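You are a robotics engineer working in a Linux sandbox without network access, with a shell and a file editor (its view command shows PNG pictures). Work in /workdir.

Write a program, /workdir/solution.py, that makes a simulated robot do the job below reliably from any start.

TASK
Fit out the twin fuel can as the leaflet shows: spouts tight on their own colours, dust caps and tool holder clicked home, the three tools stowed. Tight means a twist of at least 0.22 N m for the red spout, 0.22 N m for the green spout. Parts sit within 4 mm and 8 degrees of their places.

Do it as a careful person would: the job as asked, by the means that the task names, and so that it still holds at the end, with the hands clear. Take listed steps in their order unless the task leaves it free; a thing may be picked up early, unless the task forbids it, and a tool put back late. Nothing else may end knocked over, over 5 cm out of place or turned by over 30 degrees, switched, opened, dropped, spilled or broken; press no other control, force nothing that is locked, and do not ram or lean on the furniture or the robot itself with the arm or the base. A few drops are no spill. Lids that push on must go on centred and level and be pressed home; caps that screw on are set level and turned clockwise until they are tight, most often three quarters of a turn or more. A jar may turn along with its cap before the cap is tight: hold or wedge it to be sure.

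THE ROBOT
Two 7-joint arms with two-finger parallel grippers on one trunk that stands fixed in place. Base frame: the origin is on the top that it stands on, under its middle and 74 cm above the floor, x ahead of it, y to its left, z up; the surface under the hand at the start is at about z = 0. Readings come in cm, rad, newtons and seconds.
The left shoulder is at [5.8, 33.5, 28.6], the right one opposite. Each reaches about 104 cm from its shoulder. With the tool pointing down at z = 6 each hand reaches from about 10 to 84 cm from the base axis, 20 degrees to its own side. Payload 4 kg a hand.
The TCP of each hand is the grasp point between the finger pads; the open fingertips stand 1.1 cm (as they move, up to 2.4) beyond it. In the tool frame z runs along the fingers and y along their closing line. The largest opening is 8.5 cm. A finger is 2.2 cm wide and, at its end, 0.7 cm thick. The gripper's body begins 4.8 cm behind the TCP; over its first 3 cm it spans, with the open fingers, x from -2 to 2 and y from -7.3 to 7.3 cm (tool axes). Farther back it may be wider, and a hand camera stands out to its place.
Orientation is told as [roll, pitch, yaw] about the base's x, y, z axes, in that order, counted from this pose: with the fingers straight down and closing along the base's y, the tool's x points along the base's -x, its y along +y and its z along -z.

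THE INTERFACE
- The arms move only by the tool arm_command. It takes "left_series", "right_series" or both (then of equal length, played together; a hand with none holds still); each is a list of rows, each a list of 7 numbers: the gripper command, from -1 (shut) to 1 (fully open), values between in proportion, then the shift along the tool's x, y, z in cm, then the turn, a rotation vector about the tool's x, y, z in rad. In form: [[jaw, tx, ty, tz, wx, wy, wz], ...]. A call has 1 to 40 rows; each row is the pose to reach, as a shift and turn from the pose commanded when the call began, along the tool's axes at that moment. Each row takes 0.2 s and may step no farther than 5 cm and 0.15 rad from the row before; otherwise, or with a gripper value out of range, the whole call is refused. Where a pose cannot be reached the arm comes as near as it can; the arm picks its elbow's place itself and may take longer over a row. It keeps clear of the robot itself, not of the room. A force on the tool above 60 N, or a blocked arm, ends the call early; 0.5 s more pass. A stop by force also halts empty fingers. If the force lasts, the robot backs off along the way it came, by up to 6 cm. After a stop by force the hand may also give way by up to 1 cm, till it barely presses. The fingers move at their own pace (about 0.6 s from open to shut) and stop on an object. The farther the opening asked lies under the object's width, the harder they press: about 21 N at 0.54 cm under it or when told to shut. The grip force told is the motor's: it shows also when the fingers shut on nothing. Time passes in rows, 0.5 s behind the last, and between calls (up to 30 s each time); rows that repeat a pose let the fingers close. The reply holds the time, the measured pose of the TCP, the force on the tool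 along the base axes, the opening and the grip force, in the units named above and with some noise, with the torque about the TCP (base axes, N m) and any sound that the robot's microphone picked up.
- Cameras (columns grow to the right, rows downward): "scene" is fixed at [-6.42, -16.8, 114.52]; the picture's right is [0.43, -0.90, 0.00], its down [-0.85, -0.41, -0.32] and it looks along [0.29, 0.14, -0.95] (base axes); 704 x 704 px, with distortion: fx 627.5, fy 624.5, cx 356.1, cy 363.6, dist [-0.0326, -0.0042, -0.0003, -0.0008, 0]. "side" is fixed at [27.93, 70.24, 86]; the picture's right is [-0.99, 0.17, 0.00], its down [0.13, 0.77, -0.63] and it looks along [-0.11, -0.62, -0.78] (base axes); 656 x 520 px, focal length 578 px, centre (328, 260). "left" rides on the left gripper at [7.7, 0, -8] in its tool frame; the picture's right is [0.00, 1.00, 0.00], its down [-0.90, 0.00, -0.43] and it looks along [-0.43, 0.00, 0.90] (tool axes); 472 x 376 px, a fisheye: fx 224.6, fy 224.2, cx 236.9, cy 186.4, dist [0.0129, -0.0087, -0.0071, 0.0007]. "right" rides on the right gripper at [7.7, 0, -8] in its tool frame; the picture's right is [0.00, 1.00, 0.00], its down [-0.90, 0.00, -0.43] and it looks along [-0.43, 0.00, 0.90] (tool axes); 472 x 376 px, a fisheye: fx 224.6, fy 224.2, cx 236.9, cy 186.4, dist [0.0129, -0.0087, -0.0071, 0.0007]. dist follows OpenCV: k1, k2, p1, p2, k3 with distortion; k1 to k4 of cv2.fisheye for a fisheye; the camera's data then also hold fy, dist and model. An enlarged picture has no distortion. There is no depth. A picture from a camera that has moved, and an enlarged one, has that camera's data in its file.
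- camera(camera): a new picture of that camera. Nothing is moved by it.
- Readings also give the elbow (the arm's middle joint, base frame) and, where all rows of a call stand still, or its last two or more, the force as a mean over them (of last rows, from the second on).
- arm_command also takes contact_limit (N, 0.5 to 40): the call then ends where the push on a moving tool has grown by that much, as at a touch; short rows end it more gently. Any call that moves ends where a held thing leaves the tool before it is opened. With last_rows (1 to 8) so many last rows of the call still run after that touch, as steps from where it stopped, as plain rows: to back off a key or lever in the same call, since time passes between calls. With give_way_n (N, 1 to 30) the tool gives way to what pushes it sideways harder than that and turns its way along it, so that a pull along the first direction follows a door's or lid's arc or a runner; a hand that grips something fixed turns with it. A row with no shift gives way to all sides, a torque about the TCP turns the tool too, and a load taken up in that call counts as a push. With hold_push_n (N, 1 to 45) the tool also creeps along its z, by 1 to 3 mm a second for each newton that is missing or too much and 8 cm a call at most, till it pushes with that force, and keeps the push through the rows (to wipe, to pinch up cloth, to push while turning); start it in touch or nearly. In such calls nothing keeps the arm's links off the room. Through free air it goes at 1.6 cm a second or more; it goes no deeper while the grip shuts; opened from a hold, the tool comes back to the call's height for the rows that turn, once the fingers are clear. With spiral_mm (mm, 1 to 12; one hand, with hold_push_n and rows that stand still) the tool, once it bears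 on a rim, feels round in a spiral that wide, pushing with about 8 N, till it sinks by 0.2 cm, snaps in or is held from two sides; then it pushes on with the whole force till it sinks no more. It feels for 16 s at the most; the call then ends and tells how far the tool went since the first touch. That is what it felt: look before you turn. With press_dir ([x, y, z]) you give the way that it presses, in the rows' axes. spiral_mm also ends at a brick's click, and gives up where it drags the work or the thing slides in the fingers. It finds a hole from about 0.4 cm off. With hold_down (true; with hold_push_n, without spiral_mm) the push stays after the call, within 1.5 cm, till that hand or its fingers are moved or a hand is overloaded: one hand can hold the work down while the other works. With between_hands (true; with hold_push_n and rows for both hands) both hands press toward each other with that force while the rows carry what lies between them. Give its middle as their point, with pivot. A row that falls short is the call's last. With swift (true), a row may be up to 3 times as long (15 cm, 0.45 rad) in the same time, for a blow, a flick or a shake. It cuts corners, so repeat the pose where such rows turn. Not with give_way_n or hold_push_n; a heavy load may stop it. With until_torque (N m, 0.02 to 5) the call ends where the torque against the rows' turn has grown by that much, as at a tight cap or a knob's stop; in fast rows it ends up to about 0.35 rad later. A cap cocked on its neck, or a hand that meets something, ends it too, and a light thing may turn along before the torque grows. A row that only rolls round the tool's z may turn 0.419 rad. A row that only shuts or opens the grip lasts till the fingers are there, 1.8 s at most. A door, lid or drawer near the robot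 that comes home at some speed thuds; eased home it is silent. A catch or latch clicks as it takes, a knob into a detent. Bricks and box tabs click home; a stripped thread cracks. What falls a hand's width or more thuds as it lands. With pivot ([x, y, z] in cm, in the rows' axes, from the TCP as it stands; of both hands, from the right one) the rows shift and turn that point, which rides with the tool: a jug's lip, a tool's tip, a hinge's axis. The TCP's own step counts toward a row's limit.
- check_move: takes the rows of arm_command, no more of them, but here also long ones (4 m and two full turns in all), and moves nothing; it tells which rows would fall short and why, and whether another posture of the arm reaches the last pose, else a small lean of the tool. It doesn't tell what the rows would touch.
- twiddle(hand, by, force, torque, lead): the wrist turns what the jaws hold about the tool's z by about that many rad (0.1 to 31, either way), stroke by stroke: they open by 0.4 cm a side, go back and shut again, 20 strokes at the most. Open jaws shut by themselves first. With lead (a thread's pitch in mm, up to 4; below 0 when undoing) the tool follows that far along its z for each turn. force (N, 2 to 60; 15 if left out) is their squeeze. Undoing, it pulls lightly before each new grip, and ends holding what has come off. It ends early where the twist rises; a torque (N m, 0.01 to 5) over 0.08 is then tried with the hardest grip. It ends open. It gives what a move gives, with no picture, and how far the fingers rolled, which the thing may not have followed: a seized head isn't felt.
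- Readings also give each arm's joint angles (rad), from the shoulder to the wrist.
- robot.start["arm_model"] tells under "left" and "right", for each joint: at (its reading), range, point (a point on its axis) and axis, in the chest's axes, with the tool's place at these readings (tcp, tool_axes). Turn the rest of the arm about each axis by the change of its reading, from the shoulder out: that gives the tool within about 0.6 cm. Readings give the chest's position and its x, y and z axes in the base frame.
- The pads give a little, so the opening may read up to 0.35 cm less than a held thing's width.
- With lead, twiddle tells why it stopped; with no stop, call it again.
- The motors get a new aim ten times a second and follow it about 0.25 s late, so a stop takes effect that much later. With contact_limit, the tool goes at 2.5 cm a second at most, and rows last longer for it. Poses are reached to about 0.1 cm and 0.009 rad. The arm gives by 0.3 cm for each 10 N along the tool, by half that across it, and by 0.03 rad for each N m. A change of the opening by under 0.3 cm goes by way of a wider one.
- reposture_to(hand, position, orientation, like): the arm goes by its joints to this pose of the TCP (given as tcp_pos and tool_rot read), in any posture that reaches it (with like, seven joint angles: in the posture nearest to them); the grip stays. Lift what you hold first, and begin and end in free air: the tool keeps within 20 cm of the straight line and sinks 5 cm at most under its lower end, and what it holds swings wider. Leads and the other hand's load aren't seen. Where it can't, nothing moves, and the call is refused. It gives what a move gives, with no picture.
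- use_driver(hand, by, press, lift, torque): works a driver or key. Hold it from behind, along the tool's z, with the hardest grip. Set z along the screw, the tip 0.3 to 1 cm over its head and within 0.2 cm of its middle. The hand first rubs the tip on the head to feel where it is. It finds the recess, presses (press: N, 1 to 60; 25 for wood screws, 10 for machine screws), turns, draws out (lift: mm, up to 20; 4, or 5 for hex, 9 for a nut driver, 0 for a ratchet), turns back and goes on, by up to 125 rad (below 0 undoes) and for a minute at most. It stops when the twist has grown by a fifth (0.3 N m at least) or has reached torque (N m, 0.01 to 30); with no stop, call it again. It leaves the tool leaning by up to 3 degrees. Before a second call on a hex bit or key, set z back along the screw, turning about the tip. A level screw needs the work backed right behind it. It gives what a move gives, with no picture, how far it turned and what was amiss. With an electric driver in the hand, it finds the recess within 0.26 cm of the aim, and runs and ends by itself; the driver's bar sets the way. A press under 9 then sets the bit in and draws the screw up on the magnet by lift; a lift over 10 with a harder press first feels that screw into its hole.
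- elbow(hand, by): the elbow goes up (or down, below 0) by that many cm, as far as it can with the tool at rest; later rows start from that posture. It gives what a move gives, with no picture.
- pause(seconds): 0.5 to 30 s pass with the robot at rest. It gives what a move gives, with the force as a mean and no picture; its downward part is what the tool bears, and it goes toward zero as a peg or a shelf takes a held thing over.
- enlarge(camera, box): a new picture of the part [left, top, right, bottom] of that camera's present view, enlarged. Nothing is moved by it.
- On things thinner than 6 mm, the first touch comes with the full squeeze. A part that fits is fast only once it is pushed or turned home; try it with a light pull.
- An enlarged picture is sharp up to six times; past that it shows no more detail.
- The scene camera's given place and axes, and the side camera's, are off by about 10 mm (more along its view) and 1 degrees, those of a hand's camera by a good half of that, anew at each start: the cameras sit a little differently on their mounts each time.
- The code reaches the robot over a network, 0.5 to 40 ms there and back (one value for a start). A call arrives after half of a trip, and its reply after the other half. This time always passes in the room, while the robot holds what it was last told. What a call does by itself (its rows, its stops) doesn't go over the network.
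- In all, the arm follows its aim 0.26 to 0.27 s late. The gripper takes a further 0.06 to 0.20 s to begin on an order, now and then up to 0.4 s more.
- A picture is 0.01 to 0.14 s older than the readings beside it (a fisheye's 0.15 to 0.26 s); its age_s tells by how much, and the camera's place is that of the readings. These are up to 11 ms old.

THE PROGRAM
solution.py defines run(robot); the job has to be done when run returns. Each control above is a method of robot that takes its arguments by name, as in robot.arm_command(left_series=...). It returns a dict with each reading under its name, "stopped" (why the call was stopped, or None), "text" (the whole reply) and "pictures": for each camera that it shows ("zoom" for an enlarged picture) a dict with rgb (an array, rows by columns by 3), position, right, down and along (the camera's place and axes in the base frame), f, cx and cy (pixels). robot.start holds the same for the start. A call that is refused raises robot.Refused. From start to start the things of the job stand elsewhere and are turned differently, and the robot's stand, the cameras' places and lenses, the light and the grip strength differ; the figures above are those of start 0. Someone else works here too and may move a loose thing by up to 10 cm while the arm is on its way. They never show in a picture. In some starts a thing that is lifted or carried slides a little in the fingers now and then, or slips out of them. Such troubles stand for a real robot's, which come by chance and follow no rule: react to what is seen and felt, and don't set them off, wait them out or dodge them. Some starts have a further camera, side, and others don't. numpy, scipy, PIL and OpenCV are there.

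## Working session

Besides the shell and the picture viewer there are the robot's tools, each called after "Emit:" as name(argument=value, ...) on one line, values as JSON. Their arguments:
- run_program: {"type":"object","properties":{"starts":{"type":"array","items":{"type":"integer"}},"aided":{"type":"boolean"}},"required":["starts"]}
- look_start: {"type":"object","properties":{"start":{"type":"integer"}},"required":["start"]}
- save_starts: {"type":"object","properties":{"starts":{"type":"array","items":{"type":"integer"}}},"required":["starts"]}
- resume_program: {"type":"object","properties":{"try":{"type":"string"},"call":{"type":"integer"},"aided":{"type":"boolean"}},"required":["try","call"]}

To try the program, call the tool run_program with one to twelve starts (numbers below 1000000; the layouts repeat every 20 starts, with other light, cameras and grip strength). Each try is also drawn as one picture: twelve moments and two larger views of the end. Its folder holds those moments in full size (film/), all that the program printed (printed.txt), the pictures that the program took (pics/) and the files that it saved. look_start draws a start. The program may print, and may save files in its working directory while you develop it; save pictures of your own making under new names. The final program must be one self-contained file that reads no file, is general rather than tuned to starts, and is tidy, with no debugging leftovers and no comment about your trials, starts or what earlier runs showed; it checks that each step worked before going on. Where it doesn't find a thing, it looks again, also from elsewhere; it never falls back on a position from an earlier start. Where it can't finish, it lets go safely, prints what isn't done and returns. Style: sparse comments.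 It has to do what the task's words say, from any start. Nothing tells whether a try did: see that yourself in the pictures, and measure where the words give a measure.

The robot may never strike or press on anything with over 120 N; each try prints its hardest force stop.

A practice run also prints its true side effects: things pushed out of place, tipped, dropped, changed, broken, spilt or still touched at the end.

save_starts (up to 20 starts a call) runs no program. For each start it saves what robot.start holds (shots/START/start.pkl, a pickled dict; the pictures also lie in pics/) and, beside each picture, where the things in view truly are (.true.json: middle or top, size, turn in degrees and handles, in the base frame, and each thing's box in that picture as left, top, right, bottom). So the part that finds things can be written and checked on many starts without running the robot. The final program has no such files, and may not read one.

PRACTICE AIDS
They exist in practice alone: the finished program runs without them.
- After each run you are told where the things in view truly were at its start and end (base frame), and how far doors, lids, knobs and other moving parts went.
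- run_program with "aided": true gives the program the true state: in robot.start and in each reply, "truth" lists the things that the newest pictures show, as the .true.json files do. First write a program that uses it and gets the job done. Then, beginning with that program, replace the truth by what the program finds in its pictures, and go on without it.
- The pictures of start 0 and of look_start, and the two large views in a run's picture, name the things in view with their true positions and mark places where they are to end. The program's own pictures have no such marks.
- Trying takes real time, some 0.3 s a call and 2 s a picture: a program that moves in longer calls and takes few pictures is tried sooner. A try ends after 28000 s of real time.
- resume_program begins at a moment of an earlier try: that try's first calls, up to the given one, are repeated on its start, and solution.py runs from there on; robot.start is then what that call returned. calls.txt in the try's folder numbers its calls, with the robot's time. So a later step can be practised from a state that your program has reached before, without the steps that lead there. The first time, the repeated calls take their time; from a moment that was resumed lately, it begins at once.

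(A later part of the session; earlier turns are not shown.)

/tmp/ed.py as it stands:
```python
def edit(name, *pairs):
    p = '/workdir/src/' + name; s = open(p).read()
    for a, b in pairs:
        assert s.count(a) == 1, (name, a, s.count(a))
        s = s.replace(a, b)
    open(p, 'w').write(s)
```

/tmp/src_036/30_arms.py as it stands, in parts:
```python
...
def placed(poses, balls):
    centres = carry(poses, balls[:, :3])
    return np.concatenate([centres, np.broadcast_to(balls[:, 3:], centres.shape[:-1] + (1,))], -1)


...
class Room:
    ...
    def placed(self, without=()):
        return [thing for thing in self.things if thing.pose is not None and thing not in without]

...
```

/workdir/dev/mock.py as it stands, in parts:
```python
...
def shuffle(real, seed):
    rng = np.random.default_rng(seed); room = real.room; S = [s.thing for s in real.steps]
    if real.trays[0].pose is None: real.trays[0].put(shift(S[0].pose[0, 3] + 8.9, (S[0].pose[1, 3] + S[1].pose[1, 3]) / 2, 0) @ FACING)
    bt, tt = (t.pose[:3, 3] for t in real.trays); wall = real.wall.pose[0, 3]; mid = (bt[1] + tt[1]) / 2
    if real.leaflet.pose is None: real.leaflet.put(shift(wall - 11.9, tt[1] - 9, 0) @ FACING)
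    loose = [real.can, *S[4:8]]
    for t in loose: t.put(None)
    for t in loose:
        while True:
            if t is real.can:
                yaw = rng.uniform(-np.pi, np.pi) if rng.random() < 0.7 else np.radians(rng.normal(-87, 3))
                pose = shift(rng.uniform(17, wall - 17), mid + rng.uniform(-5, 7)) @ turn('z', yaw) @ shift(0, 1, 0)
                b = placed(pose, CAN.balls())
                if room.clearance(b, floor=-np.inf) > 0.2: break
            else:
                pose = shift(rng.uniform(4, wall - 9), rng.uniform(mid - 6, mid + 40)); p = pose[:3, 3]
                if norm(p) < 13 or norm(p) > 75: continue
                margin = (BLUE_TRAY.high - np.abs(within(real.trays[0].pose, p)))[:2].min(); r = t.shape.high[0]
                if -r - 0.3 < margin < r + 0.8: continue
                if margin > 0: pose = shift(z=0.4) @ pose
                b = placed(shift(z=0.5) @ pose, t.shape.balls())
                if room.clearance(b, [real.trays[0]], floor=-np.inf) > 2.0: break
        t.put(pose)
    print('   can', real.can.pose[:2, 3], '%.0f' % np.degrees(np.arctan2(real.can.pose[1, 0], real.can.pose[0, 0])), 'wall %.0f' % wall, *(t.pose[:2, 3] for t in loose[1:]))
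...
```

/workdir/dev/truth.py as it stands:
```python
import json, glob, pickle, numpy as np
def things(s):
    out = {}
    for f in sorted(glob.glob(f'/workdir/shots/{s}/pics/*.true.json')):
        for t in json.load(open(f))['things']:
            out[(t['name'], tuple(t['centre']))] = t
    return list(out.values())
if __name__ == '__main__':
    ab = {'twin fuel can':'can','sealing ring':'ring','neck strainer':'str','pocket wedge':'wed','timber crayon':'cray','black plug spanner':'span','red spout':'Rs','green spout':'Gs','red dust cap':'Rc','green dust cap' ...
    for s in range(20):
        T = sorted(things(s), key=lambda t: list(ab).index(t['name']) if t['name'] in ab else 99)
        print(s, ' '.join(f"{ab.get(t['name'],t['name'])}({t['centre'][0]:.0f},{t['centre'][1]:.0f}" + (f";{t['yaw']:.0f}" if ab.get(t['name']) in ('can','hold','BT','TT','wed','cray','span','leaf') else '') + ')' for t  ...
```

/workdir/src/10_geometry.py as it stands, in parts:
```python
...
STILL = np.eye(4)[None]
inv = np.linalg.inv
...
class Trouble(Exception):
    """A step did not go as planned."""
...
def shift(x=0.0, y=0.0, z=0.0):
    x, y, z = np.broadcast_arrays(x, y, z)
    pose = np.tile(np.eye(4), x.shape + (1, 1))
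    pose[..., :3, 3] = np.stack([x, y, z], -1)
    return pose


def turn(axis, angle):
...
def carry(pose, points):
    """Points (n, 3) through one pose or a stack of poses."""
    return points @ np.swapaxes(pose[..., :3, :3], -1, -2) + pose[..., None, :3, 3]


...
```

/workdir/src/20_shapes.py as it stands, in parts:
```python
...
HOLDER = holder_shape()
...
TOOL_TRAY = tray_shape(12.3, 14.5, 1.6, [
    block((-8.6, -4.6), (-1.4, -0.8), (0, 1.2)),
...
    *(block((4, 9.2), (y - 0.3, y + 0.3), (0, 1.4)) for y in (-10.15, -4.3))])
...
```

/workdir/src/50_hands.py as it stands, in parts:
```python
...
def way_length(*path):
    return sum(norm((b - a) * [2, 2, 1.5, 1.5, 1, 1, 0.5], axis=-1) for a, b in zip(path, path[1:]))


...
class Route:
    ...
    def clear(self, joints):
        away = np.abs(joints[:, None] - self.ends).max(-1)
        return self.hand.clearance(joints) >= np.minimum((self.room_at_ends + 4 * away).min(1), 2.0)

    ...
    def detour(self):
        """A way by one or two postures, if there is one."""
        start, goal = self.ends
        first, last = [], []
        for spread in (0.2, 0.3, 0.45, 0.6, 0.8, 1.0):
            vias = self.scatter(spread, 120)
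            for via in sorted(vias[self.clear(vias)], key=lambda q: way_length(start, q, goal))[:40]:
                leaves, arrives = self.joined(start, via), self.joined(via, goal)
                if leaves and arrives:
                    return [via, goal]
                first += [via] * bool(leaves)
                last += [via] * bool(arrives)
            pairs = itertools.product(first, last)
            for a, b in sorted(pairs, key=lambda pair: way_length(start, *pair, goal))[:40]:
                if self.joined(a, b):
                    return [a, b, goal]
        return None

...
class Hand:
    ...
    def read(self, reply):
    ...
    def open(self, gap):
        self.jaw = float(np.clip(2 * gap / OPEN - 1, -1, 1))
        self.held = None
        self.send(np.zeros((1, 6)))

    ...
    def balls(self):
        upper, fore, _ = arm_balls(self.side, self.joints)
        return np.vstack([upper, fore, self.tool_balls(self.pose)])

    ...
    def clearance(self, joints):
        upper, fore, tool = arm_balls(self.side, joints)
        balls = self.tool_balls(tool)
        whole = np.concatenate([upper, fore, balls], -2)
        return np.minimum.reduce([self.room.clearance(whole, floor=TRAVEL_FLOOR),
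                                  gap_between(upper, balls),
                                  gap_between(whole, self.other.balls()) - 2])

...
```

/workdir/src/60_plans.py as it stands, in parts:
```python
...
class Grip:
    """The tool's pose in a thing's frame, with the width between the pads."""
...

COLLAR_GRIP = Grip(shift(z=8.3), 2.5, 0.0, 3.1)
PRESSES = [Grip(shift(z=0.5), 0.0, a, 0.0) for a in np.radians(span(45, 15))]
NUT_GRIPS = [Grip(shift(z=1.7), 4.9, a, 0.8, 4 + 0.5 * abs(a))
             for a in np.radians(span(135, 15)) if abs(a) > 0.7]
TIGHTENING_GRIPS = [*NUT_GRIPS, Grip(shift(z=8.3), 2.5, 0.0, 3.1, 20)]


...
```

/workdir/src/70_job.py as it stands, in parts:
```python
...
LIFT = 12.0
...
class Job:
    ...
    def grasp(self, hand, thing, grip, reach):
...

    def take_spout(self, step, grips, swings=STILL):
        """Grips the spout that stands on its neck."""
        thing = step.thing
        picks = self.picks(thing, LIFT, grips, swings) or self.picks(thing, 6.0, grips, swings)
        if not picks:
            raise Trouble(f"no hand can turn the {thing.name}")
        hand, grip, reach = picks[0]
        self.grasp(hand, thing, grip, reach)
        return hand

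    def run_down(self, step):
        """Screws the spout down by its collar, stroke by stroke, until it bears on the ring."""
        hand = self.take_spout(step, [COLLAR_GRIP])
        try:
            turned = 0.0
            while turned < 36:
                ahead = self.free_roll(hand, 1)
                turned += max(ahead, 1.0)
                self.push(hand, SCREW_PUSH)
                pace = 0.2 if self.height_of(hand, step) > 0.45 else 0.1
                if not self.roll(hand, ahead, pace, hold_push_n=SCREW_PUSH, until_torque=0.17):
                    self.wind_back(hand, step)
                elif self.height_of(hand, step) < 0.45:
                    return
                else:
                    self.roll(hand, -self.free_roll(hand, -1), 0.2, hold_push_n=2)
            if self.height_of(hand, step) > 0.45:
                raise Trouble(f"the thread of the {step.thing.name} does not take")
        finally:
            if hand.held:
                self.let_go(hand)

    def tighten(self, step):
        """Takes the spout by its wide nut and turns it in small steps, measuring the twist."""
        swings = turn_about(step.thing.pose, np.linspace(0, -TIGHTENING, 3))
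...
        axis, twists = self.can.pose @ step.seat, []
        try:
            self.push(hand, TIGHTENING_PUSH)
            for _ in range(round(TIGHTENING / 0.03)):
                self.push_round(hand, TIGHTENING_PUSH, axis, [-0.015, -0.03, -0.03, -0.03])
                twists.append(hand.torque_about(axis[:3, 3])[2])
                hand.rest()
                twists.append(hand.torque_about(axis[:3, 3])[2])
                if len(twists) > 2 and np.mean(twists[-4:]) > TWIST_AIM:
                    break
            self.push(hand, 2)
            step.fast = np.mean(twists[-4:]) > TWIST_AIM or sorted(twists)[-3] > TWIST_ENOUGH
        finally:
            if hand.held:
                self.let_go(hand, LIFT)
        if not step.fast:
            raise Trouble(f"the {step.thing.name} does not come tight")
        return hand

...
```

```bash
cd /workdir && export OMP_NUM_THREADS=1 OPENBLAS_NUM_THREADS=1 && pkill -f dev/mock.py; python - <<'E'
exec(open('/tmp/ed.py').read())
edit('60_plans.py', ('TIGHTENING_GRIPS = [*NUT_GRIPS, Grip(shift(z=8.3), 2.5, 0.0, 3.1, 20)]\n', ''),
     ('4.9, a, 0.8, 4 + 0.5 * abs(a))', '4.9, a, 0.8, 0.5 * abs(a))') if False else ('COLLAR_GRIP = Grip(', 'COLLAR_GRIP = Grip('))
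edit('70_job.py',
('''    def take_spout(self, step, grips, swings=STILL):
        """Grips the spout that stands on its neck."""
        thing = step.thing
        picks = self.picks(thing, LIFT, grips, swings) or self.picks(thing, 6.0, grips, swings)
        if not picks:
            raise Trouble(f"no hand can turn the {thing.name}")
        hand, grip, reach = picks[0]
        self.grasp(hand, thing, grip, reach)
        return hand
''', '''    def take_spout(self, spout, *choices, swings=STILL):
        """Grips the spout that stands on its neck, with the first choice of grips that works."""
        for grips, height in itertools.product(choices, (LIFT, 6.0)):
            for hand, grip, reach in self.picks(spout, height, grips, swings):
                self.grasp(hand, spout, grip, reach)
                return hand
        raise Trouble(f"no hand can turn the {spout.name}")
'''),
('self.take_spout(step, [COLLAR_GRIP])', 'self.take_spout(step.thing, [COLLAR_GRIP])'),
('self.take_spout(step, TIGHTENING_GRIPS, swings)', 'self.take_spout(step.thing, NUT_GRIPS, [COLLAR_GRIP], swings=swings)'))
edit('50_hands.py', ('''            for via in sorted(vias[self.clear(vias)], key=lambda q: way_length(start, q, goal))[:40]:
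''', '''            vias = vias[self.clear(vias)]
            for via in vias[np.argsort(way_length(start, vias, goal))[:40]]:
'''))
s=open('/workdir/dev/mock.py').read()
s=s.replace("    loose = [real.can, *S[4:8]]\n","    loose = [real.can, *S[4:8]] + ([S[8], S[2], S[3]] if seed >= 1100 else [])\n")
s=s.replace("""            else:
                pose = shift(rng.uniform(4, wall - 9)""","""            elif t is S[8]:
                pose = shift(rng.uniform(12, wall - 24), rng.uniform(tt[1] - 10, mid)) @ turn('z', rng.uniform(-np.pi, np.pi))
                m = (TOOL_TRAY.high - np.abs(carry(inv(real.trays[1].pose) @ pose, HOLDER.corners)))[:, :2].min(1)
                if m.min() > 0.8: pose = shift(z=0.4) @ pose
                if room.clearance(placed(shift(z=0.4) @ pose, HOLDER.balls()), [real.trays[1]] if m.min() > 0.8 else [], floor=-np.inf) > 1.5: break
            else:
                pose = shift(rng.uniform(4, wall - 9)""")
open('/workdir/dev/mock.py','w').write(s)
E
grep -c "fitted out" /tmp/sweep1.txt; awk 'length > 100 {print FILENAME": "FNR": "$0}' src/*.py
(nohup python dev/mock.py 1028 $(seq 1100 2 1200) > /tmp/sweep2.txt 2>&1 &); (nohup python dev/mock.py 5 18 $(seq 1101 2 1201) > /tmp/sweep3.txt 2>&1 &)
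cat > /tmp/sw.sh <<'E'
for f in "$@"; do echo "$f: $(grep -c 'fitted out' $f) of $(grep -c '^---' $f)"; grep -v "fitted out\|^   calls\|^   can\|Gimbal\|^  try\|^  all" $f | awk '/^---/{h=$0; next} {if (h) print h; h=""; print}' | uniq -c | cut -c1-170; done
E
sleep 560; bash /tmp/sw.sh /tmp/sweep2.txt /tmp/sweep3.txt
```

```text
45
/tmp/sweep2.txt: 4 of 5
      1 --- 1104
      2 Trying again: no hand can bring the tool holder to its place
/tmp/sweep3.txt: 4 of 5
      1 --- 1103
      2 Trying again: no hand can bring the sealing ring of the green side to its place
      2 Trying again: no hand can bring the dust cap of the green side to its place
```

```bash
cd /workdir && top -bn1 | head -12 | tail -6; grep -c "" /tmp/sweep2.txt; grep "calls" /tmp/sweep[23].txt | tr '\n' ' '; echo; cat runs/02[5-9]*/printed.txt runs/03*/printed.txt | grep "Trying" | sed 's/ of the \(red\|green\) side//' | sort | uniq -c | sort -rn | head -40; grep -l "the can is not where" runs/*/printed.txt
```

```text
  PID USER      PR  NI    VIRT    RES    SHR S  %CPU  %MEM     TIME+ COMMAND
10847 agent     20   0  439216 134764  46396 R  95.8   3.3   8:35.90 python3.13
10850 agent     20   0  431724 126384  46332 R  95.8   3.1   8:33.41 python3.13
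    1 root      10 -10   69000  14596   9980 S   0.0   0.4   4:50.81 process_a+
    2 root      20   0       0      0      0 S   0.0   0.0   0:00.00 kthreadd
    3 root      20   0       0      0      0 S   0.0   0.0   0:00.00 pool_work+
19
/tmp/sweep2.txt:   calls 591 91 s /tmp/sweep2.txt:   calls 602 90 s /tmp/sweep2.txt:   calls 631 87 s /tmp/sweep2.txt:   calls 645 209 s /tmp/sweep3.txt:   calls 592 86 s /tmp/sweep3.txt:   calls 607 93 s /tmp/sweep3.txt:   calls 608 78 s /tmp/sweep3.txt:   calls 682 243 s 
     15 Trying again: the sealing ring cannot be brought to its place as it is held
     14 Trying again: the sealing ring catches on its way in
     13 Trying again: no free way for the right arm
     12 Trying again: the spout is not where it was
      7 Trying again: the spanner is not seen in the fingers
      6 Trying again: the wedge is not where it was
      6 Trying again: the strainer is not where it was
      6 Trying again: no hand can bring the spanner to its place
      5 Trying again: there is no spot to set the sealing ring down
      5 Trying again: the fingers missed the wedge
      5 Trying again: the fingers missed the spanner
      5 Trying again: the dust cap is not where it was
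      5 Trying again: the crayon does not sit in its place
      4 Trying again: the spanner left the fingers
      4 Trying again: the sealing ring has moved
      4 Trying again: something clings to the dust cap
      3 Trying again: the spout does not come tight
      3 Trying again: the spanner is nowhere to be seen
      3 Trying again: the fingers missed the crayon
      3 Trying again: the dust cap is nowhere to be seen
      3 Trying again: the dust cap is not seen in the fingers
      3 Trying again: the can is not where it was
      2 Trying again: there is no spot to set the spanner down
      2 Trying again: the spanner has moved
      2 Trying again: the right arm fell short
      2 Trying again: the fingers touched on the way to the dust cap
      2 Trying again: the dust cap left the fingers
      2 Trying again: the dust cap is wedged where no hand can free it
      2 Trying again: no hand can bring the dust cap to its place
      1 Trying again: the spanner is not where it was
      1 Trying again: the spanner catches on its way in
      1 Trying again: the dust cap does not click home
      1 Trying again: the can is nowhere to be seen
runs/028_start21/printed.txt
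runs/030_start61/printed.txt
runs/030_start73/printed.txt
```

```bash
cat /tmp/sw.sh; echo ---; cat /tmp/sweep2.txt | tail -40; echo ---; cat /tmp/sweep3.txt | tail -40; pgrep -af dev/mock.py
```

```text
for f in "$@"; do echo "$f: $(grep -c 'fitted out' $f) of $(grep -c '^---' $f)"; grep -v "fitted out\|^   calls\|^   can\|Gimbal\|^  try\|^  all" $f | awk '/^---/{h=$0; next} {if (h) print h; h=""; print}' | uniq -c | cut -c1-170; done
---
--- 1028
   can [58.4   9.48] -81 wall 75 [44.85 14.25] [34.31 15.22] [13.11 25.37] [27.42  7.41]
The can is fitted out.
   calls 591 91 s
--- 1100
   can [27.28  4.23] 19 wall 70 [32.41 31.14] [56.53 -0.51] [28.49 41.12] [37.15 38.68] [ 39.85 -21.55] [11.17 11.93] [15.49 16.81]
The can is fitted out.
   calls 602 90 s
--- 1102
   can [46.84 -2.44] -161 wall 70 [10.17 18.24] [44.57 11.47] [25.62 13.99] [54.  37.5] [ 12.78 -26.48] [29.7   7.32] [55.89 28.6 ]
The can is fitted out.
   calls 631 87 s
--- 1104
   can [37.26  1.57] -175 wall 65 [51.27 28.2 ] [35.01 26.57] [25.05 29.65] [ 7.9  20.86] [ 36.47 -10.56] [46.06 18.51] [45.93 32.45]
Trying again: no hand can bring the tool holder to its place
Trying again: no hand can bring the tool holder to its place
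The can is fitted out.
   calls 645 209 s
--- 1106
   can [24.51 -6.19] -85 wall 70 [57.78 22.2 ] [52.85 13.23] [53.51  4.02] [50.45 -8.45] [ 38.73 -37.88] [36.25 -9.17] [40.44 28.4 ]
The can is fitted out.
   calls 610 94 s
--- 1108
---
--- 5
The can is fitted out.
   calls 592 86 s
--- 18
The can is fitted out.
   calls 607 93 s
--- 1101
   can [45.45  5.24] 19 wall 75 [45.34 23.51] [62.32 12.97] [11.14 24.02] [12.69 12.39] [17.45 -5.61] [62.58 36.52] [19.5   8.49]
The can is fitted out.
   calls 608 78 s
--- 1103
   can [20.1   3.61] -86 wall 65 [45.66 17.22] [49.63  3.13] [33.87 23.9 ] [33.89 -4.08] [37.6 -8.5] [36.73 34.27] [36.03  6.92]
Trying again: no hand can bring the sealing ring of the green side to its place
Trying again: no hand can bring the sealing ring of the green side to its place
Trying again: no hand can bring the dust cap of the green side to its place
Trying again: no hand can bring the dust cap of the green side to its place
The can is fitted out.
   calls 682 243 s
--- 1105
```

```bash
cd /workdir; ls; ls src dev; diff -r src /tmp/src_036 | head -400
```

```text
dev
pics
runs
shots
solution.py
src
start0
dev:
base.py
build.py
cal0.pkl
cal1.pkl
debug.py
e1.py
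e2.py
e3.py
e4.py
feas.py
feas2.py
feas3.py
ik.py
lib.py
meas.py
mock.py
mont.py
off.py
phys.py
rec.py
recs.py
res.sh
scan.py
shapefit.py
t1.py
t2.py
t3.py
t4.py
t5.py
t6.py
t7.py
t7s.py
t8.py
t9.py
truth.py
vis.py
world.py

src:
10_geometry.py
20_shapes.py
30_arms.py
40_vision.py
50_hands.py
60_plans.py
65_scout.py
70_job.py
diff -r src/10_geometry.py /tmp/src_036/10_geometry.py
3d2
< import collections
diff -r src/20_shapes.py /tmp/src_036/20_shapes.py
251c251
<     *(block((-1.05, 1.45), (y - 0.6, y + 0.6), (0, 2)) for y in (-10.05, -4.35)),
---
>     *(block((-1.05, 1.45), (y - 0.35, y + 0.35), (0, 2)) for y in (-10.05, -4.35)),
diff -r src/50_hands.py /tmp/src_036/50_hands.py
3,86d2
< def way_length(*path):
<     return sum(norm((b - a) * [2, 2, 1.5, 1.5, 1, 1, 0.5], axis=-1) for a, b in zip(path, path[1:]))
< 
< 
< def way_between(a, b):
<     return np.linspace(a, b, int(np.abs(b - a).max() / 0.025) + 2)
< 
< 
< class Route:
<     """Joint angles to pass through so that an arm keeps clear of everything."""
< 
<     def __init__(self, hand, goal):
<         self.hand, self.start, self.goal = hand, hand.joints, goal
<         self.ends = np.array([self.start, goal])
<         self.room_at_ends = hand.clearance(self.ends) - 0.15
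< 
<     def find(self):
<         if self.joined(self.start, self.goal):
<             return [self.goal]
<         return self.detour() or self.shortened(self.explore())
< 
<     def clear(self, joints):
<         away = np.abs(joints[:, None] - self.ends).max(-1)
<         return self.hand.clearance(joints) >= np.minimum((self.room_at_ends + 4 * away).min(1), 2.0)
< 
<     def joined(self, a, b):
<         joints = way_between(a, b)
<         return self.clear(joints[::6]).all() and self.clear(joints).all()
< 
<     def scatter(self, spread, count):
<         """Postures round the straight way."""
<         random = self.hand.random
<         shares = np.clip(random.uniform(-0.3, 1.3, (count, 1)), 0, 1)
<         vias = self.start + shares * (self.goal - self.start) + random.normal(0, spread, (count, 7))
<         return np.clip(vias, JOINT_LOW + 0.2, JOINT_HIGH - 0.2)
< 
<     def detour(self):
<         """A way by one or two postures, if there is one."""
<         start, goal = self.ends
<         first, last = [], []
<         for spread in (0.2, 0.3, 0.45, 0.6, 0.8, 1.0):
<             vias = self.scatter(spread, 120)
<             vias = vias[self.clear(vias)]
<             for via in vias[np.argsort(way_length(start, vias, goal))[:40]]:
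<                 leaves, arrives = self.joined(start, via), self.joined(via, goal)
<                 if leaves and arrives:
<                     return [via, goal]
<                 first += [via] * bool(leaves)
<                 last += [via] * bool(arrives)
<             pairs = itertools.product(first, last)
<             for a, b in sorted(pairs, key=lambda pair: way_length(start, *pair, goal))[:40]:
<                 if self.joined(a, b):
<                     return [a, b, goal]
<         return None
< 
<     def explore(self):
<         """Grows trees of free ways from both ends until they meet."""
<         trees = [[self.start]], [[self.goal]]
<         for number, aim in enumerate(self.scatter(1.0, 800)):
<             growing, following = trees if number % 2 else trees[::-1]
<             if self.extend(growing, aim, 40) and self.extend(following, growing[-1][-1], 400):
<                 if np.allclose(growing[-1][-1], following[-1][-1]):
<                     return trees[0][-1] + trees[1][-1][-2::-1]
<         raise NoWay(f"no free way for the {self.hand.name} arm")
< 
<     def extend(self, tree, aim, most):
<         """Adds a branch toward the aim, as far as it is free; tells whether it did."""
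<         path = tree[way_length(np.array([path[-1] for path in tree]), aim).argmin()]
<         steps, reached = way_between(path[-1], aim)[1:most], None
<         for part in np.array_split(steps, len(steps) // 20 + 1):
<             if not self.clear(part).all():
<                 break
<             reached = part[-1]
<         if reached is not None:
<             tree.append(path + [reached])
<         return reached is not None
< 
<     def shortened(self, path):
<         if len(path) < 2:
<             return []
<         skip = next((n for n in range(len(path) - 1, 1, -1) if self.joined(path[0], path[n])), 1)
<         return [path[skip], *self.shortened(path[skip:])]
< 
< 
227a144,179
>     def route(self, goal, margin=2.0):
>         """Joint angles to pass through so that the arm keeps clear of everything."""
>         start = self.joints
>         ends = np.array([start, goal])
>         at_ends = self.clearance(ends) - 0.15
> 
>         def clear(joints):
>             away = np.abs(joints[:, None] - ends).max(-1)
>             return self.clearance(joints) >= np.minimum((at_ends + 4 * away).min(1), margin)
> 
>         def joined(a, b):
>             joints = np.linspace(a, b, int(np.abs(b - a).max() / 0.025) + 2)
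>             return clear(joints[::6]).all() and clear(joints).all()
> 
>         def length(*path):
>             return sum(norm((b - a) * [2, 2, 1.5, 1.5, 1, 1, 0.5]) for a, b in zip(path, path[1:]))
> 
>         if joined(start, goal):
>             return [goal]
>         first, last = [], []
>         for spread in (0.2, 0.3, 0.45, 0.6, 0.8, 1.0):
>             shares = np.clip(self.random.uniform(-0.3, 1.3, (120, 1)), 0, 1)
>             vias = start + shares * (goal - start) + self.random.normal(0, spread, (120, 7))
>             vias = np.clip(vias, JOINT_LOW + 0.2, JOINT_HIGH - 0.2)
>             for via in sorted(vias[clear(vias)], key=lambda q: length(start, q, goal))[:40]:
>                 leaves, arrives = joined(start, via), joined(via, goal)
>                 if leaves and arrives:
>                     return [via, goal]
>                 first += [via] * bool(leaves)
>                 last += [via] * bool(arrives)
>             pairs = sorted(itertools.product(first, last), key=lambda p: length(start, *p, goal))
>             for a, b in pairs[:40]:
>                 if joined(a, b):
>                     return [a, b, goal]
>         raise NoWay(f"no free way for the {self.name} arm")
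> 
255c207
<             all(self.swing(joints) for joints in Route(self, goal).find())
---
>             all(self.swing(joints) for joints in self.route(goal))
diff -r src/60_plans.py /tmp/src_036/60_plans.py
14a15
> TIGHTENING_GRIPS = [*NUT_GRIPS, Grip(shift(z=8.3), 2.5, 0.0, 3.1, 20)]
49c50
<                 for z in (4.2, 5.2, 9.5, 9.9) for a in steep]
---
>                 for z in (4.2, 5.2, 9.5) for a in steep]
diff -r src/70_job.py /tmp/src_036/70_job.py
34d33
<         self.misses = collections.Counter()
246,247c245,246
<         for _, grip, reach in picks:
<             reach.cost += self.misses[thing, grip] + self.random.uniform(0, self.unrest)
---
>         for _, _, reach in picks:
>             reach.cost += self.random.uniform(0, self.unrest)
404d402
<         self.misses[thing, grip] += 1
410d407
<         self.misses[thing, grip] -= 1
626,632c623,630
<     def take_spout(self, spout, *choices, swings=STILL):
<         """Grips the spout that stands on its neck, with the first choice of grips that works."""
<         for grips, height in itertools.product(choices, (LIFT, 6.0)):
<             for hand, grip, reach in self.picks(spout, height, grips, swings):
<                 self.grasp(hand, spout, grip, reach)
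<                 return hand
<         raise Trouble(f"no hand can turn the {spout.name}")
---
>     def take_spout(self, step, grips, swings=STILL):
>         """Grips the spout that stands on its neck."""
>         picks = self.picks(step.thing, LIFT, grips, swings)
>         if not picks:
>             raise Trouble(f"no hand can turn the {step.thing.name}")
>         hand, grip, reach = picks[0]
>         self.grasp(hand, step.thing, grip, reach)
>         return hand
636c634
<         hand = self.take_spout(step.thing, [COLLAR_GRIP])
---
>         hand = self.take_spout(step, [COLLAR_GRIP])
659c657
<         hand = self.take_spout(step.thing, NUT_GRIPS, [COLLAR_GRIP], swings=swings)
---
>         hand = self.take_spout(step, TIGHTENING_GRIPS, swings)
671d668
<             step.fast = np.mean(twists[-4:]) > TWIST_AIM or sorted(twists)[-3] > TWIST_ENOUGH
675c672
<         if not step.fast:
---
>         if np.mean(twists[-4:]) < TWIST_AIM and sorted(twists)[-3] < TWIST_ENOUGH:
676a674
>         step.fast = True
```

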